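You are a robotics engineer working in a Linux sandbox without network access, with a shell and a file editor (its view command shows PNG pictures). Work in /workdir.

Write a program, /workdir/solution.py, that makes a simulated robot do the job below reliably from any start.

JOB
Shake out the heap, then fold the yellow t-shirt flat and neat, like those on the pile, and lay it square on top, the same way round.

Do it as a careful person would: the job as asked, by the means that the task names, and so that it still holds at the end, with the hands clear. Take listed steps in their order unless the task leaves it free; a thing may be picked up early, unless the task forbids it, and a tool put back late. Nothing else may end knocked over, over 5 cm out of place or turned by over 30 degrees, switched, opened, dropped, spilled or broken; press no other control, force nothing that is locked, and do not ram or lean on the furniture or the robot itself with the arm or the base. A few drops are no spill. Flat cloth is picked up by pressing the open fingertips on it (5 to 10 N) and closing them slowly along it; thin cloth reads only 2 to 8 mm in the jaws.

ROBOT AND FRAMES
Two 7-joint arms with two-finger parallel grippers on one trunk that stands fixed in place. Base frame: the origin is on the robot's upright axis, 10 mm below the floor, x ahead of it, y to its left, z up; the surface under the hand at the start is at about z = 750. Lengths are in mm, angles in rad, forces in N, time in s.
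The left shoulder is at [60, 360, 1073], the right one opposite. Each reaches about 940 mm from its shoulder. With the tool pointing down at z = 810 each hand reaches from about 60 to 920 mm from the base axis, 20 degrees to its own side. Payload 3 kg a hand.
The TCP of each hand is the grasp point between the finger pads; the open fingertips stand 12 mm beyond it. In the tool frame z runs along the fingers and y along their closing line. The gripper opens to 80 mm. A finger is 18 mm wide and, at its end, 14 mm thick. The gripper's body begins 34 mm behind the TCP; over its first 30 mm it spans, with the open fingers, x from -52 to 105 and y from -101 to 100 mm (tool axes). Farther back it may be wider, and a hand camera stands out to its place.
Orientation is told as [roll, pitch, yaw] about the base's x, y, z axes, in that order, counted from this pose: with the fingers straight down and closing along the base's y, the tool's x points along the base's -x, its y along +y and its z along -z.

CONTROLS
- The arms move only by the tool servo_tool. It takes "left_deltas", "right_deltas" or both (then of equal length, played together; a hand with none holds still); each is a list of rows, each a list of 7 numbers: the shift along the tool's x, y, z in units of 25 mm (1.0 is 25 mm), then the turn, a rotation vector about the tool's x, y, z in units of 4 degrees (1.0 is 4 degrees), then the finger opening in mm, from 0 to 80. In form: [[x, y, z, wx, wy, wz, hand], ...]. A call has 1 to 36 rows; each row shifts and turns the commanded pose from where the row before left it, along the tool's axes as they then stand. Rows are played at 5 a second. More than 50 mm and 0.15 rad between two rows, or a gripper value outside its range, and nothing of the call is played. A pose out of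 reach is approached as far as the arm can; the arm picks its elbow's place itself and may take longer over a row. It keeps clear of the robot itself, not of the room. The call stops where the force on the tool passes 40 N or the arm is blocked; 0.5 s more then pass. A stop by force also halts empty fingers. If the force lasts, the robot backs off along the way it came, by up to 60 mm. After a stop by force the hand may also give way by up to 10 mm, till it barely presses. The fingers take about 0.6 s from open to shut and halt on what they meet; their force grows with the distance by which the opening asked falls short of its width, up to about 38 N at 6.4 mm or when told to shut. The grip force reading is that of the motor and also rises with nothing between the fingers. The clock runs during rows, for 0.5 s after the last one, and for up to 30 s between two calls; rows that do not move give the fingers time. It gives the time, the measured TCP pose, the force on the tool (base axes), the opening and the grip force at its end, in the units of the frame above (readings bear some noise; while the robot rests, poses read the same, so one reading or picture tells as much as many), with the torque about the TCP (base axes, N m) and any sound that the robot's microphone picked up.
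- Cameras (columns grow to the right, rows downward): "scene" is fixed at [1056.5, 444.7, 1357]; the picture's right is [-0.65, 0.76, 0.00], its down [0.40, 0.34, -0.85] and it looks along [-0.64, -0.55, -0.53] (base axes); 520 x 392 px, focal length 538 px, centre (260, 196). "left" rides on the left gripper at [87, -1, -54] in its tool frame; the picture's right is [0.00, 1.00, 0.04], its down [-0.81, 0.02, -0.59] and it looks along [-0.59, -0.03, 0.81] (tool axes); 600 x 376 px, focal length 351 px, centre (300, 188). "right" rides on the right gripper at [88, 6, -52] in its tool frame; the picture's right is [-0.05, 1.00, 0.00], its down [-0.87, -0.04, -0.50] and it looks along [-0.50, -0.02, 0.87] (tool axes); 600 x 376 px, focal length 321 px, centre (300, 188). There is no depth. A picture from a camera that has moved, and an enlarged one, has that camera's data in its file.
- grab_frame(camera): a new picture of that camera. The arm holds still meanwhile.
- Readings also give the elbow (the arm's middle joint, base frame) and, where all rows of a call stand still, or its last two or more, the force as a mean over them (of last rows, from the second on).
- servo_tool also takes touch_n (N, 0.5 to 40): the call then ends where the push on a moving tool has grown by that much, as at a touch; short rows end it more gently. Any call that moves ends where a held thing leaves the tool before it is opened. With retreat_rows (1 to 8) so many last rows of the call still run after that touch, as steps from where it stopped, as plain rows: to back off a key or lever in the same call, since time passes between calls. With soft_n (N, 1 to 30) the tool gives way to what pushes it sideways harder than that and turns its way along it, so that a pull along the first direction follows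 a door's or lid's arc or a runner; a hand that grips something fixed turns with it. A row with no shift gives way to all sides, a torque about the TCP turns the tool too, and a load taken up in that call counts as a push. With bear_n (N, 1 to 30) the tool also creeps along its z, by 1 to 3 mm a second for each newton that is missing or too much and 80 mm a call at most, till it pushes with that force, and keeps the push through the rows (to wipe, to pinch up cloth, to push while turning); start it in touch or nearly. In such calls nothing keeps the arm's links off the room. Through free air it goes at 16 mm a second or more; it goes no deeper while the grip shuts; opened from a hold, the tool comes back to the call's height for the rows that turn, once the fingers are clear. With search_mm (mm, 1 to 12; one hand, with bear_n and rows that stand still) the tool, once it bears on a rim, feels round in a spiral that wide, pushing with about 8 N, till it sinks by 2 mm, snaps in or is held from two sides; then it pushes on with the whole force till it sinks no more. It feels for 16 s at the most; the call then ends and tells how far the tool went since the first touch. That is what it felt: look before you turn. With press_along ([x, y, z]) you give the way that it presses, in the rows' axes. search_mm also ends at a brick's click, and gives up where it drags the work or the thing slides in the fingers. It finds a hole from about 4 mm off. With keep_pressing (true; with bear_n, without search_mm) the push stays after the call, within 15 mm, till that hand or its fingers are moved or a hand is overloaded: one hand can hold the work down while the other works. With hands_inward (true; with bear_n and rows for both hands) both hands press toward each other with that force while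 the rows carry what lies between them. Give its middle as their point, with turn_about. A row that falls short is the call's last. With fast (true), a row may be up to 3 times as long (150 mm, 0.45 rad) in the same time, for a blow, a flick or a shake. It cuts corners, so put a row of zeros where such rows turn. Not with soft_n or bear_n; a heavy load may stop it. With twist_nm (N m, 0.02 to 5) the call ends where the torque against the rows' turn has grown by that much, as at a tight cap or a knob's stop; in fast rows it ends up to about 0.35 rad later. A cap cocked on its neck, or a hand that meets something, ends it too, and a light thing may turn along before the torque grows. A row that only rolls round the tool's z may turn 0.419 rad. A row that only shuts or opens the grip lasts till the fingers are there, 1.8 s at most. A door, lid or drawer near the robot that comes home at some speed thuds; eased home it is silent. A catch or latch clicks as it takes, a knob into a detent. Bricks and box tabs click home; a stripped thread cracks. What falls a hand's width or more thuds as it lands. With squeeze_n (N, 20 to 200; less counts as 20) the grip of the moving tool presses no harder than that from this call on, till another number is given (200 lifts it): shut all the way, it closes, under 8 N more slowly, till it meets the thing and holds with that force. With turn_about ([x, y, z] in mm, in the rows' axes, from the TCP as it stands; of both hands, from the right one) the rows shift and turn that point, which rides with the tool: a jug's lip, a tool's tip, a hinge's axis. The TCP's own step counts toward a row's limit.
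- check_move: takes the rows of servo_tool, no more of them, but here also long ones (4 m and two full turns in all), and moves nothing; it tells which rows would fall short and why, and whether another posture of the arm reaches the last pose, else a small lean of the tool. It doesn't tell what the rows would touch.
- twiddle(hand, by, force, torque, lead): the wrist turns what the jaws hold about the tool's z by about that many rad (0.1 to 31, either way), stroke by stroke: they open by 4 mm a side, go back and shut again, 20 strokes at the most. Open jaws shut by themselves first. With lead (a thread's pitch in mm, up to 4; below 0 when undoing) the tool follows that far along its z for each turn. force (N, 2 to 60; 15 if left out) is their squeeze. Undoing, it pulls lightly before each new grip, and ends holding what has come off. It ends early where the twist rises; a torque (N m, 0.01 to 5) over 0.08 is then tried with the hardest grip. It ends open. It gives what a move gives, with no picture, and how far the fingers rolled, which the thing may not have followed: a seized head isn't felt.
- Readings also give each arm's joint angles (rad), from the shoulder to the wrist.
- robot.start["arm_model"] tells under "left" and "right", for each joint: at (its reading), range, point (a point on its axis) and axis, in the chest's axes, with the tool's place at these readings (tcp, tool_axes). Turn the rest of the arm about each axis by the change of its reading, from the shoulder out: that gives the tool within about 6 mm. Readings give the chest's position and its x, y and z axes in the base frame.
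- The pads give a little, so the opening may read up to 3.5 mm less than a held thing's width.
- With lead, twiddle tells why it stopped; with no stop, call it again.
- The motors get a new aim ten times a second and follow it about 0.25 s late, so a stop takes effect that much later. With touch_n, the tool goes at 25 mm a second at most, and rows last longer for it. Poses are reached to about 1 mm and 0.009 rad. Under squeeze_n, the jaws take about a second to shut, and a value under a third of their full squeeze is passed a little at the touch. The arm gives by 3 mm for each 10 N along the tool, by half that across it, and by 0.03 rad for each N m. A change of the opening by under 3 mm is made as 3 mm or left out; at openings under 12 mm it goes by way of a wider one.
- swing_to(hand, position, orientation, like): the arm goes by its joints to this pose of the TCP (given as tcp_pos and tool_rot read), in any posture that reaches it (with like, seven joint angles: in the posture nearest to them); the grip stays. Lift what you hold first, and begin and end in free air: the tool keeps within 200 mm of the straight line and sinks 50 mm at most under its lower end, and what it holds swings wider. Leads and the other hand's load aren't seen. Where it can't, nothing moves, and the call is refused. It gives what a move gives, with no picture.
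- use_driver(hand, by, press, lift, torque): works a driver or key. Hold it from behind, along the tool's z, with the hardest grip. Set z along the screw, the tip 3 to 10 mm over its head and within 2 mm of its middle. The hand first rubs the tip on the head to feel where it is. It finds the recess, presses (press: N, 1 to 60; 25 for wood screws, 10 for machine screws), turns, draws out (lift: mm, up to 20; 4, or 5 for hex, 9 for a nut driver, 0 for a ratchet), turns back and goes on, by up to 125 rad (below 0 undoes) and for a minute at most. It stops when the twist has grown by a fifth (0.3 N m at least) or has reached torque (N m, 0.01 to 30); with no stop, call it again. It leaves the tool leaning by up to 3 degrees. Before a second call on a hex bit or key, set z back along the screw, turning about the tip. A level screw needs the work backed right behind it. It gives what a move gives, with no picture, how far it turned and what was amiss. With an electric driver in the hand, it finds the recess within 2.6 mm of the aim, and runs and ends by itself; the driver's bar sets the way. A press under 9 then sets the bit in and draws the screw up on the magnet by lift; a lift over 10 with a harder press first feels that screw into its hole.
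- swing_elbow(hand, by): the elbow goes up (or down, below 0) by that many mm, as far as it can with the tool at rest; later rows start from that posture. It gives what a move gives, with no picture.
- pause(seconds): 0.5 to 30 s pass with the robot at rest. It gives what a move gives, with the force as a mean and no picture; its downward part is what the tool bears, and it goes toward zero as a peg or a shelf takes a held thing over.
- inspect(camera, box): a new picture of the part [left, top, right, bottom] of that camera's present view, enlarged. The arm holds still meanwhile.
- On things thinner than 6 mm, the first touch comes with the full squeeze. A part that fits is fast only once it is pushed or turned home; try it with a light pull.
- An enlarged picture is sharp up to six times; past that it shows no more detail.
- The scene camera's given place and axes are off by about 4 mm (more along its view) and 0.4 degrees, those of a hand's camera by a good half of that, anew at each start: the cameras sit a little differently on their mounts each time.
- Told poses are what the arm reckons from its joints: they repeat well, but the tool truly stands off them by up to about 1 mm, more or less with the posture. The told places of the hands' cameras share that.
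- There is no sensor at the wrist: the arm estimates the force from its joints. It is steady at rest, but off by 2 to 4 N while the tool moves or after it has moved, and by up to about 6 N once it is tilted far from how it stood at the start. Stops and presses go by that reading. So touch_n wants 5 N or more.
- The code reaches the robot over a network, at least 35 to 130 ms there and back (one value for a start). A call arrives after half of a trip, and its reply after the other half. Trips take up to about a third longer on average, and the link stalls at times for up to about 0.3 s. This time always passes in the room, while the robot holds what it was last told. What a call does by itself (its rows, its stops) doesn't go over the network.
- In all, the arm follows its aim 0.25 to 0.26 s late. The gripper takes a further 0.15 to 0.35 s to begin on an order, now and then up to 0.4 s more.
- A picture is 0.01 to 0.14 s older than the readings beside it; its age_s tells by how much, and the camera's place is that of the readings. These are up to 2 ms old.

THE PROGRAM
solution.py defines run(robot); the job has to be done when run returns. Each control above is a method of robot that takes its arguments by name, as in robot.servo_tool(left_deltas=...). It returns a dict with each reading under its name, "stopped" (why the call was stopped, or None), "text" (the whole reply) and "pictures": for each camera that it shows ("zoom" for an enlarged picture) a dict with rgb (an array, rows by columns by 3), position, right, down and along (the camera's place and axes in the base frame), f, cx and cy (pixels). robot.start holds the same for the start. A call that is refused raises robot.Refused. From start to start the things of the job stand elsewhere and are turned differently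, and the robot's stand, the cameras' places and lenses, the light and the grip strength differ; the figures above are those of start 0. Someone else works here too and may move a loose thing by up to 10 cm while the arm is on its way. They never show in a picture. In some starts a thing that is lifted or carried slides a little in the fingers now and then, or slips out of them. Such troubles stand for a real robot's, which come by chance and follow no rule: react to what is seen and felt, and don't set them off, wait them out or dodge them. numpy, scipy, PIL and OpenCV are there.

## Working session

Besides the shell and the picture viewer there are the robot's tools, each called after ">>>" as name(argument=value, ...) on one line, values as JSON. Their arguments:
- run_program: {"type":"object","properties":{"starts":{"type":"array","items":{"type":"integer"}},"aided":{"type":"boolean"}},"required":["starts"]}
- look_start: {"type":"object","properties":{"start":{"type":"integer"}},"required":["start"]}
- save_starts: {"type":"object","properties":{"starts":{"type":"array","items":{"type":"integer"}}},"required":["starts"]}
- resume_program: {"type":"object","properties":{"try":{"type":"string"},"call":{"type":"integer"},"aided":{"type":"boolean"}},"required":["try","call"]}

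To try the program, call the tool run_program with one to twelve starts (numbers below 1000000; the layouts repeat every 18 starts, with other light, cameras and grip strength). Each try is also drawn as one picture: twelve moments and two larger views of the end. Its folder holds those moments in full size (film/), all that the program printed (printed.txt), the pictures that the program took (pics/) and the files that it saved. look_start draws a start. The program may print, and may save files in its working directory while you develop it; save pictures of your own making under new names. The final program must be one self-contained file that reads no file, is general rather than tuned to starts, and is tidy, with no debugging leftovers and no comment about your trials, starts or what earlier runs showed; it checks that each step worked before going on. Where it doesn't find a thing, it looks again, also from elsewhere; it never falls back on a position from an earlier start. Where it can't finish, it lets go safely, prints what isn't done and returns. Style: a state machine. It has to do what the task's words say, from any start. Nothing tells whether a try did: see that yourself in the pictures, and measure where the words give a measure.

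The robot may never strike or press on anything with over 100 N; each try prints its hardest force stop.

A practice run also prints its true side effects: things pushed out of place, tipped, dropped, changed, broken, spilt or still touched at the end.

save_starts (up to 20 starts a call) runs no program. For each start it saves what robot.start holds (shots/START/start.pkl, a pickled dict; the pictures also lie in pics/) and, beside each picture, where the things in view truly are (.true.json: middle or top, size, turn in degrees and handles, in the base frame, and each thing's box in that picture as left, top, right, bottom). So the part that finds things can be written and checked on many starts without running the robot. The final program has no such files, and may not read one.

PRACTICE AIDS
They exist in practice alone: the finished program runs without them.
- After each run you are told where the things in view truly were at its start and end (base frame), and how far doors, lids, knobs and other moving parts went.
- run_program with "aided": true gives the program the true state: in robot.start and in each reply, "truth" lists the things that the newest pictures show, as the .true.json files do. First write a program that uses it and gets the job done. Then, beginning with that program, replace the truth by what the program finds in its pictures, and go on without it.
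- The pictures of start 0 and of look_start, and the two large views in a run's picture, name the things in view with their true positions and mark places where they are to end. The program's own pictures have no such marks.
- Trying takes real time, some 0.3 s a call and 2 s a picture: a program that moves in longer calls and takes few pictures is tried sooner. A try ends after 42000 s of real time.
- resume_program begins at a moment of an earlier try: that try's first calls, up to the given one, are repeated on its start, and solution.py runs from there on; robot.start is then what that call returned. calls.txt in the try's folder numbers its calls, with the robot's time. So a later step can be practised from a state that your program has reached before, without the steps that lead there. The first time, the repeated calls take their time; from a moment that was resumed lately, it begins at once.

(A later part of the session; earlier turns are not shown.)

>>> run_program(starts=[3,4,9,10,0,11,14,8,6,7,1,101], aided=true)

```text
start 3: the program ran to its end; ended at 286 s after 169 calls; force stops 0; side effects: none; picture: runs/019_start3/film.png
truly, at the start (base frame, mm): yellow t-shirt middle [556.0, 27.0, 734.0], its own corners (two of the hem, then the upper outer ends) [[769.0, -51.0, 734.0], [692.0, 207.0, 736.0], [413.0, 203.0, 735.0], [531.0, -198.0, 735.0]], the middle of its top edge [402.0, -19.0, 733.0], 100% lying open; linen board middle [503.0, 395.0, 736.0], turned 119.0 degrees
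truly, at the end (base frame, mm): yellow t-shirt middle [520.0, 411.0, 785.0], its own corners (two of the hem, then the upper outer ends) [[463.0, 363.0, 778.0], [501.0, 405.0, 774.0], [521.0, 365.0, 789.0], [495.0, 420.0, 780.0]], the middle of its top edge [456.0, 383.0, 776.0], 27% lying open; folded blue t-shirt middle [505.0, 402.0, 766.0]; folded green t-shirt middle [504.0, 394.0, 749.0]; linen board middle [503.0, 395.0, 736.0], turned 119.0 degrees
TROUBLE stack the hem was not gripped along with the collar
TROUBLE stack the hem was not gripped along with the collar
wall 2423

start 4: the program ran to its end; ended at 221 s after 148 calls; force stops 0; side effects: none; picture: runs/019_start4/film.png
truly, at the start (base frame, mm): yellow t-shirt middle [632.0, 6.0, 739.0], its own corners (two of the hem, then the upper outer ends) [[850.0, -57.0, 739.0], [756.0, 196.0, 741.0], [477.0, 172.0, 740.0], [622.0, -220.0, 740.0]], the middle of its top edge [481.0, -49.0, 738.0], 100% lying open; folded blue t-shirt middle [488.0, 354.0, 773.0]; folded green t-shirt middle [485.0, 346.0, 754.0]; linen board middle [485.0, 347.0, 741.0], turned 108.0 degrees
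truly, at the end (base frame, mm): yellow t-shirt middle [498.0, 357.0, 787.0], its own corners (two of the hem, then the upper outer ends) [[455.0, 299.0, 782.0], [438.0, 390.0, 776.0], [473.0, 328.0, 791.0], [507.0, 296.0, 786.0]], the middle of its top edge [436.0, 339.0, 779.0], 27% lying open; folded blue t-shirt middle [489.0, 354.0, 768.0]; folded green t-shirt middle [485.0, 346.0, 753.0]; linen board middle [485.0, 347.0, 741.0], turned 108.0 degrees
TROUBLE fold_half the shirt seems to have moved
TROUBLE stack the hem was not gripped along with the collar
wall 1784

start 9: the program ran to its end; ended at 255 s after 162 calls; force stops 0; side effects: none; picture: runs/019_start9/film.png
truly, at the start (base frame, mm): yellow t-shirt middle [660.0, 36.0, 737.0], its own corners (two of the hem, then the upper outer ends) [[841.0, -101.0, 737.0], [844.0, 168.0, 739.0], [575.0, 246.0, 738.0], [570.0, -172.0, 738.0]], the middle of its top edge [499.0, 38.0, 737.0], 100% lying open; folded blue t-shirt middle [565.0, 433.0, 772.0]; folded green t-shirt middle [564.0, 424.0, 752.0]; linen board middle [563.0, 425.0, 739.0], turned 126.0 degrees
truly, at the end (base frame, mm): yellow t-shirt middle [572.0, 429.0, 784.0], its own corners (two of the hem, then the upper outer ends) [[525.0, 389.0, 777.0], [507.0, 424.0, 774.0], [573.0, 379.0, 795.0], [535.0, 413.0, 784.0]], the middle of its top edge [505.0, 387.0, 781.0], 26% lying open; folded blue t-shirt middle [565.0, 433.0, 765.0]; folded green t-shirt middle [564.0, 425.0, 750.0]; linen board middle [563.0, 425.0, 739.0], turned 126.0 degrees
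TROUBLE stack the hem was not gripped along with the collar
TROUBLE stack the hem was not gripped along with the collar
wall 2252

start 10: the program ran to its end; ended at 200 s after 126 calls; force stops 0; side effects: none; picture: runs/019_start10/film.png
truly, at the start (base frame, mm): yellow t-shirt middle [596.0, 22.0, 738.0], its own corners (two of the hem, then the upper outer ends) [[774.0, -118.0, 737.0], [782.0, 151.0, 740.0], [515.0, 234.0, 738.0], [502.0, -184.0, 739.0]], the middle of its top edge [435.0, 27.0, 737.0], 100% lying open; folded blue t-shirt middle [632.0, 469.0, 772.0]; folded green t-shirt middle [625.0, 465.0, 753.0]; linen board middle [625.0, 466.0, 739.0], turned 64.0 degrees
truly, at the end (base frame, mm): yellow t-shirt middle [643.0, 464.0, 783.0], its own corners (two of the hem, then the upper outer ends) [[563.0, 480.0, 780.0], [591.0, 518.0, 782.0], [612.0, 438.0, 784.0], [622.0, 504.0, 779.0]], the middle of its top edge [575.0, 493.0, 778.0], 26% lying open; folded blue t-shirt middle [633.0, 469.0, 765.0]; folded green t-shirt middle [625.0, 466.0, 751.0]; linen board middle [625.0, 466.0, 739.0], turned 64.0 degrees
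wall 1481

start 0: the program ran to its end; ended at 180 s after 118 calls; force stops 0; side effects: none; picture: runs/019_start0/film.png
truly, at the start (base frame, mm): yellow t-shirt middle [601.0, 2.0, 752.0], its own corners (two of the hem, then the upper outer ends) [[742.0, -176.0, 752.0], [812.0, 84.0, 754.0], [571.0, 226.0, 753.0], [462.0, -177.0, 753.0]], the middle of its top edge [446.0, 44.0, 752.0], 100% lying open; folded blue t-shirt middle [628.0, 384.0, 787.0]; folded green t-shirt middle [621.0, 388.0, 767.0]; linen board middle [622.0, 388.0, 754.0], turned 13.0 degrees
truly, at the end (base frame, mm): yellow t-shirt middle [624.0, 378.0, 801.0], its own corners (two of the hem, then the upper outer ends) [[593.0, 445.0, 802.0], [658.0, 453.0, 795.0], [576.0, 410.0, 806.0], [643.0, 390.0, 794.0]], the middle of its top edge [600.0, 464.0, 798.0], 29% lying open; folded blue t-shirt middle [629.0, 384.0, 782.0]; linen board middle [622.0, 388.0, 754.0], turned 13.0 degrees
wall 1529

start 11: the program ran to its end; ended at 252 s after 167 calls; force stops 3, the hardest at 42 N; side effects: none; picture: runs/019_start11/film.png
truly, at the start (base frame, mm): yellow t-shirt middle [512.0, -13.0, 745.0], its own corners (two of the hem, then the upper outer ends) [[683.0, -162.0, 745.0], [704.0, 107.0, 748.0], [441.0, 202.0, 746.0], [408.0, -215.0, 746.0]], the middle of its top edge [352.0, 0.0, 745.0], 100% lying open; folded blue t-shirt middle [501.0, 416.0, 780.0]; folded green t-shirt middle [494.0, 411.0, 761.0]; linen board middle [495.0, 412.0, 747.0], turned 80.0 degrees
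truly, at the end (base frame, mm): yellow t-shirt middle [534.0, 413.0, 792.0], its own corners (two of the hem, then the upper outer ends) [[445.0, 395.0, 795.0], [465.0, 462.0, 795.0], [498.0, 394.0, 796.0], [550.0, 404.0, 786.0]], the middle of its top edge [449.0, 426.0, 792.0], 29% lying open; folded blue t-shirt middle [501.0, 416.0, 775.0]; folded green t-shirt middle [494.0, 411.0, 760.0]; linen board middle [495.0, 412.0, 747.0], turned 80.0 degrees
TROUBLE stack stopped in row 6 (left hand): the force on the tool passed its limit at 42 N (the readings are from 
TROUBLE stack stopped in row 3 (left hand): the force on the tool passed its limit at 40 N (the readings are from 
TROUBLE stack stopped in row 3 (left hand): the force on the tool passed its limit at 40 N (the readings are from 
wall 1713

start 14: the program ran to its end; ended at 210 s after 119 calls; force stops 0; side effects: none; picture: runs/019_start14/film.png
truly, at the start (base frame, mm): yellow t-shirt middle [508.0, 17.0, 744.0], its own corners (two of the hem, then the upper outer ends) [[651.0, -159.0, 743.0], [718.0, 102.0, 746.0], [475.0, 241.0, 744.0], [371.0, -164.0, 744.0]], the middle of its top edge [352.0, 57.0, 743.0], 100% lying open; folded blue t-shirt middle [580.0, 445.0, 778.0]; folded green t-shirt middle [576.0, 438.0, 759.0]; linen board middle [576.0, 439.0, 745.0], turned 105.0 degrees
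truly, at the end (base frame, mm): yellow t-shirt middle [580.0, 442.0, 792.0], its own corners (two of the hem, then the upper outer ends) [[523.0, 401.0, 789.0], [520.0, 461.0, 789.0], [558.0, 403.0, 794.0], [549.0, 437.0, 785.0]], the middle of its top edge [495.0, 424.0, 788.0], 30% lying open; folded blue t-shirt middle [580.0, 445.0, 772.0]; folded green t-shirt middle [576.0, 438.0, 757.0]; linen board middle [576.0, 439.0, 745.0], turned 105.0 degrees
wall 1843

start 8: the program ran to its end; ended at 186 s after 119 calls; force stops 0; side effects: none; picture: runs/019_start8/film.png
truly, at the start (base frame, mm): yellow t-shirt middle [662.0, 51.0, 750.0], its own corners (two of the hem, then the upper outer ends) [[864.0, -52.0, 749.0], [820.0, 213.0, 752.0], [543.0, 241.0, 755.0], [611.0, -170.0, 751.0]], the middle of its top edge [504.0, 24.0, 749.0], 100% lying open; folded blue t-shirt middle [582.0, 400.0, 784.0]; folded green t-shirt middle [583.0, 391.0, 765.0]; linen board middle [582.0, 392.0, 751.0], turned 134.0 degrees
truly, at the end (base frame, mm): yellow t-shirt middle [590.0, 402.0, 796.0], its own corners (two of the hem, then the upper outer ends) [[550.0, 336.0, 793.0], [523.0, 372.0, 795.0], [603.0, 355.0, 798.0], [585.0, 375.0, 788.0]], the middle of its top edge [520.0, 357.0, 790.0], 26% lying open; folded blue t-shirt middle [583.0, 400.0, 777.0]; folded green t-shirt middle [583.0, 391.0, 763.0]; linen board middle [582.0, 392.0, 751.0], turned 134.0 degrees
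wall 1558

start 6: the program ran to its end; ended at 245 s after 155 calls; force stops 0; side effects: none; picture: runs/019_start6/film.png
truly, at the start (base frame, mm): yellow t-shirt middle [688.0, 3.0, 752.0], its own corners (two of the hem, then the upper outer ends) [[861.0, -142.0, 752.0], [877.0, 126.0, 755.0], [612.0, 217.0, 753.0], [588.0, -201.0, 753.0]], the middle of its top edge [527.0, 12.0, 752.0], 100% lying open; folded blue t-shirt middle [646.0, 403.0, 787.0]; folded green t-shirt middle [638.0, 400.0, 767.0]; linen board middle [639.0, 401.0, 754.0], turned 58.0 degrees
truly, at the end (base frame, mm): yellow t-shirt middle [648.0, 399.0, 800.0], its own corners (two of the hem, then the upper outer ends) [[569.0, 419.0, 796.0], [611.0, 460.0, 797.0], [602.0, 384.0, 800.0], [649.0, 450.0, 797.0]], the middle of its top edge [587.0, 439.0, 788.0], 28% lying open; folded blue t-shirt middle [646.0, 403.0, 782.0]; folded green t-shirt middle [638.0, 400.0, 766.0]; linen board middle [639.0, 401.0, 754.0], turned 58.0 degrees
TROUBLE stack stopped in row 3 (left hand): the held thing left the tool; the commanded pose is now the measured o
TROUBLE stack stopped in row 3 (left hand): the held thing left the tool; the commanded pose is now the measured o
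wall 2020

start 7: the program ran to its end; ended at 211 s after 135 calls; force stops 1, the hardest at 40 N; side effects: none; picture: runs/019_start7/film.png
truly, at the start (base frame, mm): yellow t-shirt middle [651.0, 13.0, 746.0], its own corners (two of the hem, then the upper outer ends) [[833.0, -122.0, 745.0], [833.0, 147.0, 748.0], [563.0, 222.0, 746.0], [563.0, -196.0, 746.0]], the middle of its top edge [490.0, 13.0, 745.0], 100% lying open; folded blue t-shirt middle [673.0, 436.0, 780.0]; folded green t-shirt middle [665.0, 436.0, 761.0]; linen board middle [666.0, 436.0, 747.0], turned 44.0 degrees
truly, at the end (base frame, mm): yellow t-shirt middle [678.0, 422.0, 793.0], its own corners (two of the hem, then the upper outer ends) [[624.0, 466.0, 784.0], [660.0, 483.0, 782.0], [632.0, 439.0, 804.0], [655.0, 375.0, 789.0]], the middle of its top edge [643.0, 465.0, 790.0], 28% lying open; folded blue t-shirt middle [673.0, 436.0, 774.0]; folded green t-shirt middle [665.0, 436.0, 759.0]; linen board middle [666.0, 436.0, 747.0], turned 44.0 degrees
TROUBLE stack stopped in row 9 (left hand): the force on the tool passed its limit at 40 N (the readings are from 
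wall 1564

start 1: the program ran to its end; ended at 211 s after 132 calls; force stops 0; side effects: none; picture: runs/019_start1/film.png
truly, at the start (base frame, mm): yellow t-shirt middle [677.0, 28.0, 736.0], its own corners (two of the hem, then the upper outer ends) [[817.0, -150.0, 736.0], [888.0, 110.0, 738.0], [647.0, 253.0, 737.0], [537.0, -151.0, 737.0]], the middle of its top edge [522.0, 70.0, 735.0], 100% lying open; folded blue t-shirt middle [748.0, 481.0, 770.0]; folded green t-shirt middle [740.0, 477.0, 751.0]; linen board middle [741.0, 478.0, 738.0], turned 64.0 degrees
truly, at the end (base frame, mm): yellow t-shirt middle [746.0, 477.0, 782.0], its own corners (two of the hem, then the upper outer ends) [[686.0, 488.0, 776.0], [714.0, 541.0, 777.0], [705.0, 453.0, 790.0], [709.0, 439.0, 778.0]], the middle of its top edge [661.0, 519.0, 779.0], 29% lying open; folded blue t-shirt middle [749.0, 480.0, 764.0]; folded green t-shirt middle [740.0, 477.0, 749.0]; linen board middle [741.0, 478.0, 738.0], turned 64.0 degrees
TROUBLE fold_left the right hand does not hold the cloth
TROUBLE fold_left the right hand fell short by 19 mm
wall 1651

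start 101: the program ran to its end; ended at 209 s after 138 calls; force stops 4, the hardest at 55 N; side effects: none; picture: runs/019_start101/film.png
truly, at the start (base frame, mm): yellow t-shirt middle [512.0, -13.0, 745.0], its own corners (two of the hem, then the upper outer ends) [[683.0, -161.0, 745.0], [704.0, 107.0, 748.0], [441.0, 202.0, 746.0], [408.0, -214.0, 746.0]], the middle of its top edge [352.0, 0.0, 745.0], 100% lying open; folded blue t-shirt middle [501.0, 416.0, 780.0]; folded green t-shirt middle [494.0, 411.0, 761.0]; linen board middle [495.0, 412.0, 747.0], turned 80.0 degrees
truly, at the end (base frame, mm): yellow t-shirt middle [502.0, 4.0, 755.0], its own corners (two of the hem, then the upper outer ends) [[436.0, -27.0, 760.0], [435.0, 37.0, 754.0], [491.0, -26.0, 757.0], [466.0, 20.0, 753.0]], the middle of its top edge [443.0, -5.0, 747.0], 27% lying open; thread stand base middle [452.0, -52.0, 597.0], turned 131.0 degrees; folded green t-shirt middle [494.0, 411.0, 761.0]; folded blue t-shirt middle [501.0, 416.0, 780.0]; linen board middle [495.0, 412.0, 747.0], turned 80.0 degrees
TROUBLE stack stopped in row 6 (left hand): the force on the tool passed its limit at 42 N (the readings are from 
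TROUBLE stack stopped in row 6 (left hand): the force on the tool passed its limit at 55 N (the readings are from 
TROUBLE stack stopped in row 6 (left hand): the force on the tool passed its limit at 42 N (the readings are from 
TROUBLE stack stopped in row 3 (left hand): the force on the tool passed its limit at 40 N (the readings are from 
wall 983
```

```bash
cd /workdir && ls && ls runs | tail -15 && wc -l src/*.py && cat dev/res.sh && dev/res.sh 019 packet check
```

```text
dev
mont.py
pics
runs
shots
solution.py
src
start0
tr.py
018_start3
018_start4
018_start9
019_start0
019_start1
019_start10
019_start101
019_start11
019_start14
019_start3
019_start4
019_start6
019_start7
019_start8
019_start9
   73 src/a_head.py
  166 src/b_arms.py
  309 src/c_vision.py
  405 src/d_job.py
  953 total
#!/bin/bash
# usage: res.sh RUN stage...
cd /workdir; r=$1; shift
for st in "$@"; do echo "== $st"; for d in $(ls -d runs/${r}_* | sort -V); do grep -h "^## $st" $d/log.txt | sed "s/^## [a-z_]* t=[0-9.]* table [0-9.]* F \[[-0-9, ]*\] [-0-9.]*/${d##*start}/; s/corners.*top/top/; s/, /,/g; s/\],\[/ /g; s/ open.*//; s/[][]//g" | cut -c1-200; done; done
== packet
0 rect 0,0 0.0 size 151,161 over 2 | neck -35,-3,35 own -69,-20,10 -62,33,9 -36,-41,14 -11,17,5 top 53
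1 rect 0,0 0.0 size 151,157 over 5 | neck -44,-9,44 own -63,-27,8 -63,34,8 -24,-38,18 -18,-50,8 top 56
3 rect 0,0 0.0 size 164,157 over 2 | neck -74,17,8 own -64,-25,9 -58,41,10 -11,-30,13 1,15,5 top 41
3 rect 0,0 0.0 size 154,154 over 3 | neck -55,16,23 own -59,-11,26 -57,34,7 -16,-33,16 -3,18,7 top 42
3 rect 0,0 0.0 size 158,155 over 4 | neck -67,17,14 own -67,-12,16 -9,6,6 -12,-36,16 -6,20,16 top 35
4 rect 0,0 0.0 size 146,157 over 2 | neck -40,-11,32 own -62,-33,12 -53,34,13 -21,-12,15 -16,-55,9 top 52
4 rect 0,0 0.0 size 162,152 over 14 | neck -75,-4,3 own -53,-37,11 -35,47,2 -18,-20,20 -5,-59,14 top 46
6 rect 0,0 0.0 size 169,154 over 5 | neck -80,2,13 own -66,-27,13 -54,27,13 -13,-36,17 -16,38,11 top 40
6 rect 0,0 0.0 size 171,155 over 3 | neck -75,0,13 own -65,-27,13 -55,27,12 -12,-37,15 -16,38,11 top 38
6 rect 0,0 0.0 size 171,157 over 2 | neck -78,-3,5 own -68,-29,8 -61,28,12 -14,-37,14 -17,39,11 top 38
7 rect 0,0 0.0 size 170,161 over 2 | neck -78,-5,13 own -63,-25,10 -53,32,9 -28,-23,9 32,-49,9 top 49
7 rect 0,0 0.0 size 159,174 over 19 | neck -67,-16,-22 own -58,-29,-7 -52,24,-8 -35,-31,12 28,-57,9 top 34
8 rect 0,0 0.0 size 154,144 over 3 | neck -47,11,42 own -71,-31,14 -66,20,17 -11,-39,16 -20,-17,7 top 45
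9 rect 0,0 0.0 size 171,149 over 2 | neck -79,-8,5 own -61,-15,14 -61,35,12 -24,-34,13 -38,4,5 top 38
9 rect 0,0 0.0 size 162,146 over 3 | neck -56,-7,6 own -53,-13,11 -60,35,4 -24,-40,27 -36,6,17 top 43
9 rect 0,0 0.0 size 158,147 over 3 | neck -51,3,8 own -48,-9,6 -66,31,3 -27,-43,25 -39,4,21 top 42
10 rect 0,0 0.0 size 152,140 over 7 | neck -66,-2,10 own -70,-22,14 -60,28,18 -6,-30,18 -33,21,10 top 44
11 rect 0,0 0.0 size 158,162 over 3 | neck -76,-2,25 own -70,-33,20 -66,32,14 -22,-25,17 25,-10,5 top 45
11 rect 0,0 0.0 size 160,162 over 4 | neck -76,-1,20 own -70,-32,19 -67,33,13 -23,-24,16 25,-10,5 top 40
11 rect 0,0 0.0 size 159,163 over 4 | neck -75,0,20 own -71,-31,19 -66,33,13 -23,-24,16 25,-10,5 top 40
11 rect 0,0 0.0 size 159,163 over 4 | neck -76,-1,20 own -70,-31,19 -66,34,13 -23,-23,16 25,-10,5 top 40
14 rect 0,0 0.0 size 169,159 over 3 | neck -83,0,13 own -59,-28,8 -52,32,9 -22,-31,15 -28,2,4 top 51
101 rect 0,0 0.0 size 155,150 over 4 | neck -66,-2,7 own -69,-20,11 -63,34,10 -9,-25,13 -35,15,13 top 40
101 rect 0,0 0.0 size 155,150 over 3 | neck -56,-2,16 own -68,-21,17 -66,34,13 -10,-26,13 -38,17,8 top 37
101 rect 0,0 0.0 size 156,152 over 2 | neck -66,-2,5 own -67,-19,11 -62,36,11 -9,-27,14 -34,19,12 top 33
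101 rect 0,0 0.0 size 153,152 over 3 | neck -57,-5,5 own -65,-25,17 -63,36,11 -10,-28,14 -33,19,10 top 35
== check
0 rect -2,-6 0.8 size 174,160 over 3 | neck -83,-7,48 own -67,-19,52 -59,47,45 -36,-43,56 -1,17,44 top 71
1 rect -9,-5 -1.0 size 178,156 over 5 | neck -94,-5,44 own -59,-22,42 -56,38,42 -26,-46,56 -17,-56,44 top 66
3 rect 10,0 3.0 size 163,149 over 6 | neck -51,8,44 own -54,-13,46 -1,5,42 -3,-40,57 2,21,48 top 73
4 rect 10,1 -2.6 size 171,155 over 11 | neck -53,0,42 own -47,-44,45 -35,48,39 -21,-22,54 2,-62,49 top 73
6 rect -2,-2 -3.5 size 169,152 over 3 | neck -68,1,39 own -73,-26,47 -59,31,48 -26,-38,51 -21,43,48 top 70
7 rect 6,-6 -2.6 size 158,159 over 5 | neck -40,1,47 own -54,-12,41 -42,26,39 -30,-25,61 32,-53,46 top 71
8 rect 3,0 -5.6 size 159,143 over 4 | neck -73,14,43 own -67,-22,46 -61,23,48 -16,-45,51 -14,-19,41 top 67
9 rect 0,-4 -4.5 size 162,147 over 6 | neck -77,1,46 own -60,-10,42 -54,29,39 -27,-46,60 -38,4,49 top 70
10 rect 8,-1 2.3 size 154,138 over 5 | neck -61,-4,42 own -67,-21,44 -58,25,46 -4,-38,48 -24,26,44 top 68
11 rect 22,3 0.5 size 160,160 over 4 | neck -52,1,49 own -51,-31,52 -43,39,52 2,-22,53 51,-3,43 top 75
14 rect -9,-2 -2.4 size 178,162 over 2 | neck -88,3,46 own -67,-26,47 -54,32,47 -33,-34,52 -33,2,43 top 69
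```

```bash
cd /workdir && cat src/a_head.py src/b_arms.py
```

```text
"""Shake out a t-shirt, fold it like those on the pile and lay it on top.

The shirt is lifted by its shoulders, shaken and spread face down. Both sides are
folded in, the collar end is folded over onto the hem, and one hand carries the
packet to the pile. Both hand cameras check the cloth after every step.

Lengths are in mm. A hand's pose is [x, y, z, yaw, lean x, lean y], where the lean
is the horizontal way in which the wrist tips, times the angle.
"""
from collections import Counter
from contextlib import suppress

import cv2
import numpy as np
from scipy import ndimage, optimize
from scipy.spatial.transform import Rotation

HANDS = ("left", "right")
SIDE = {"left": 1, "right": -1}
TOOL_DOWN = np.diag([-1.0, 1.0, -1.0])
FINGERTIP = 12.0
rad = np.radians


class Trouble(Exception):
    """A step did not go as planned."""


def unit(v):
    return np.asarray(v, float) / np.linalg.norm(v)


def heading(angle):
    return np.array([np.cos(angle), np.sin(angle)])


def angle_of(v):
    return float(np.arctan2(v[1], v[0]))


def wrap(angle, about=0.0, period=2 * np.pi):
    return (angle - about + period / 2) % period - period / 2 + about


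def arch(radius, count):
    """Steps over a flattened half circle: (part of the way, distance across, height)."""
    return [(a / np.pi, radius * (1 - np.cos(a)), 0.8 * radius * np.sin(a))
            for a in np.linspace(0, np.pi, count + 1)[1:]]


def pose(xy, z, yaw, lean=(0.0, 0.0)):
    return np.array([xy[0], xy[1], z, yaw, lean[0], lean[1]], float)


def shifted(p, xy=(0.0, 0.0), z=0.0):
    return p + pose(xy, z, 0.0)


def at_height(p, z):
    return shifted(p, z=z - p[2])


def tool_axes(p):
    tip = Rotation.from_rotvec([-p[5], p[4], 0.0]) * Rotation.from_rotvec([0.0, 0.0, p[3]])
    return tip.as_matrix() @ TOOL_DOWN


def pose_from_axes(hand, position, axes):
    up = -axes[:, 2]
    lean = up[:2] * np.arccos(np.clip(up[2], -1, 1)) / max(np.linalg.norm(up[:2]), 1e-9)
    twist = Rotation.from_rotvec([lean[1], -lean[0], 0.0]).as_matrix() @ axes @ TOOL_DOWN
    return pose(position, position[2], wrap(angle_of(twist[:, 0]), -SIDE[hand] * rad(130)), lean)


class Arms:
    """Moves the hands through poses in the base frame and checks that they arrive."""

    HOME_JOINTS = [0.0, -0.1, 0.0, 2.3, 0.0, 0.9, -1.6]

    def __init__(self, robot):
        self.robot = robot
        self.readings = robot.start
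        self.jaws = {hand: min(80.0, robot.start[hand + "_opening"]) for hand in HANDS}
        self.trail = {}
        self.mounts = {}
        for hand in HANDS:
            picture = robot.start["pictures"].get(hand) or self.picture(hand)
            axes = tool_axes(self.pose(hand))
            self.mounts[hand] = (axes.T @ (picture["position"] - self.pose(hand)[:3]),
                                 axes.T @ np.array([picture[k] for k in ("right", "down", "along")]).T)

    def pose(self, hand):
        axes = Rotation.from_euler("xyz", self.readings[hand + "_tool_rot"]).as_matrix() @ TOOL_DOWN
        return pose_from_axes(hand, self.readings[hand + "_tcp_pos"], axes)

    def opening(self, hand):
        return self.readings[hand + "_opening"]

    def holds(self, hand):
        return self.jaws[hand] == 0 and self.opening(hand) > 0.5

    def picture(self, hand):
        return self.robot.grab_frame(camera=hand)["pictures"][hand]

    def camera_pose(self, hand, eye, target, yaw):
        """The pose that puts the hand's camera at eye, looking at target."""
        along = unit(np.subtract(target, eye))
        right = np.array([-np.sin(yaw), np.cos(yaw), 0.0])
        right = unit(right - along * (right @ along))
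        offset, mount = self.mounts[hand]
        axes = np.array([right, np.cross(along, right), along]).T @ mount.T
        return pose_from_axes(hand, eye - axes @ offset, axes)

    def rows(self, routes, step, turn):
        """Cut the hands' routes, lists of poses of equal length, into servo rows."""
        here = {hand: self.pose(hand) for hand in routes}
        rows = {hand: [] for hand in routes}
        for goals in zip(*routes.values()):
            legs = {hand: goal - here[hand] for hand, goal in zip(routes, goals)}
            count = int(np.ceil(max(max(np.linalg.norm(leg[:3]) / step, np.linalg.norm(leg[3:]) / turn, 1)
                                    for leg in legs.values())))
            for hand, leg in legs.items():
                for _ in range(count):
                    axes, there = tool_axes(here[hand]), here[hand] + leg / count
                    spin = Rotation.from_matrix(axes.T @ tool_axes(there)).as_rotvec()
                    row = np.r_[axes.T @ leg[:3] / count / 25, spin / rad(4), self.jaws[hand]]
                    rows[hand].append(row.tolist())
                    here[hand] = there
        return rows

    def play(self, rows, **options):
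        self.readings = self.robot.servo_tool(**{hand + "_deltas": r for hand, r in rows.items()}, **options)
        return self.readings["stopped"]

    def follow(self, routes, step=40.0, jaws=None):
        """Go along the routes at up to step mm a row."""
        if jaws is not None:
            self.jaws.update({hand: float(jaws) for hand in routes})
        fast = step > 48
        rows = self.rows(routes, step, 0.28 if fast else 0.12)
        for first in range(0, len(next(iter(rows.values()))), 36):
            stopped = self.play({hand: r[first:first + 36] for hand, r in rows.items()}, fast=fast)
            if stopped:
                raise Trouble(stopped)
        for hand, route in routes.items():
            miss = route[-1] - self.pose(hand)
            if np.linalg.norm(miss[:3]) > 12 or np.linalg.norm(miss[3:]) > 0.15:
                raise Trouble(f"the {hand} hand fell short by {np.linalg.norm(miss[:3]):.0f} mm")

    def go(self, goals, step=80.0, jaws=None):
        self.follow({hand: [goal] for hand, goal in goals.items()}, step, jaws)

    def part(self, low):
        """Draw both hands straight out to their own sides, no lower than low."""
        goals = {}
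        for hand in HANDS:
            goal = self.pose(hand)
            goal[1] = SIDE[hand] * max(SIDE[hand] * goal[1], 220)
            goals[hand] = at_height(goal, max(goal[2], low))
        self.go(goals)

    def enter(self, goals, jaws):
        """Bring the hands to their goals from their own sides, already turned."""
        routes = {}
        for hand, goal in goals.items():
            beside = shifted(goal, z=70)
            beside[1] = SIDE[hand] * max(SIDE[hand] * goal[1], 200)
            routes[hand] = [beside, goal]
        self.follow(routes, 80.0, jaws)

    def unwind(self):
        """Give an arm whose joints have wound up its plain posture again."""
        for hand in HANDS:
            if np.abs(self.readings[hand + "_joint angles"])[[0, 2, 4]].max() > 1.1:
                with suppress(self.robot.Refused):
                    self.readings = self.robot.swing_to(
                        hand=hand, position=[520, SIDE[hand] * 330, 1050],
                        orientation=[0, 0, -SIDE[hand] * np.pi / 2], like=self.HOME_JOINTS)

    def press(self, hands, openings, force, squeeze=60, sink=0.0):
        """Bear down while the jaws go through these openings; the hands sink by that part of each closing step."""
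        steps = -np.diff(openings, prepend=openings[0]) * (np.array(openings) > 0)
        rows = {hand: [[0.0, 0.0, float(sink * step / 25), 0.0, 0.0, 0.0, float(opening)]
                       for opening, step in zip(openings, steps)] for hand in hands}
        self.jaws.update({hand: float(openings[-1]) for hand in hands})
        stopped = self.play(rows, bear_n=force, squeeze_n=squeeze)
        if stopped:
            raise Trouble(stopped)

    def feel_down(self, hand, depth):
        """The height of the fingertips once they rest on what lies below them."""
        if not self.play(self.rows({hand: [shifted(self.pose(hand), z=-depth)]}, 4.0, 1.0), touch_n=6):
            raise Trouble("the fingers felt no table")
        self.press([hand], [self.jaws[hand]] * 3, 7)
        return self.pose(hand)[2] - FINGERTIP

    def pinch(self, grips, width, force, thick, sink):
        """Press the open fingertips on the cloth and close them along it.

        A limited squeeze shuts slowly but may stop short in many layers; these are gathered in steps instead.
        """
        self.trail = {hand: [shifted(grip, z=10)] for hand, grip in grips.items()}
        self.go(grips, 20.0, width)
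        if thick:
            self.press(grips, [width, width, *np.linspace(width, 20, int(width / 14)), 0, 0], force, 200, sink)
        else:
            self.press(grips, [width] * 3 + [0] * 2, force)
        self.check_hold(grips)

    def check_hold(self, hands):
        for hand in hands:
            if not self.holds(hand):
                raise Trouble(f"the {hand} hand does not hold the cloth")

    def carry(self, routes, step=40.0):
        """Follow the routes with the cloth, and note the way for putting it back."""
        try:
            self.follow(routes, step)
        finally:
            gaps = sum(np.linalg.norm(route - self.pose(hand), axis=1) for hand, route in routes.items())
            for hand, route in routes.items():
                self.trail[hand] += route[:gaps.argmin() + 1]
        self.check_hold(routes)

    def stroke_off(self, ways, width, stroke):
        """Let go and brush over the pinched edge, by (distance, rise) steps along each hand's way."""
        self.follow({hand: [shifted(self.pose(hand), way * far, rise) for far, rise in ((0, 0), *stroke)]
                     for hand, way in ways.items()}, 45.0, width)

    def put_back(self):
        """Lay held cloth down where it was taken up, let go and lift the hands off it."""
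        if any(self.holds(hand) for hand in self.trail):
            with suppress(Trouble, self.robot.Refused):
                self.follow({hand: route[::-1] for hand, route in self.trail.items()})
        self.trail = {}
        for _ in range(2):
            with suppress(Trouble, self.robot.Refused):
                self.stroke_off({hand: np.array([0, side]) for hand, side in SIDE.items()}, 50, ((3, 30), (10, 70)))
                return
```

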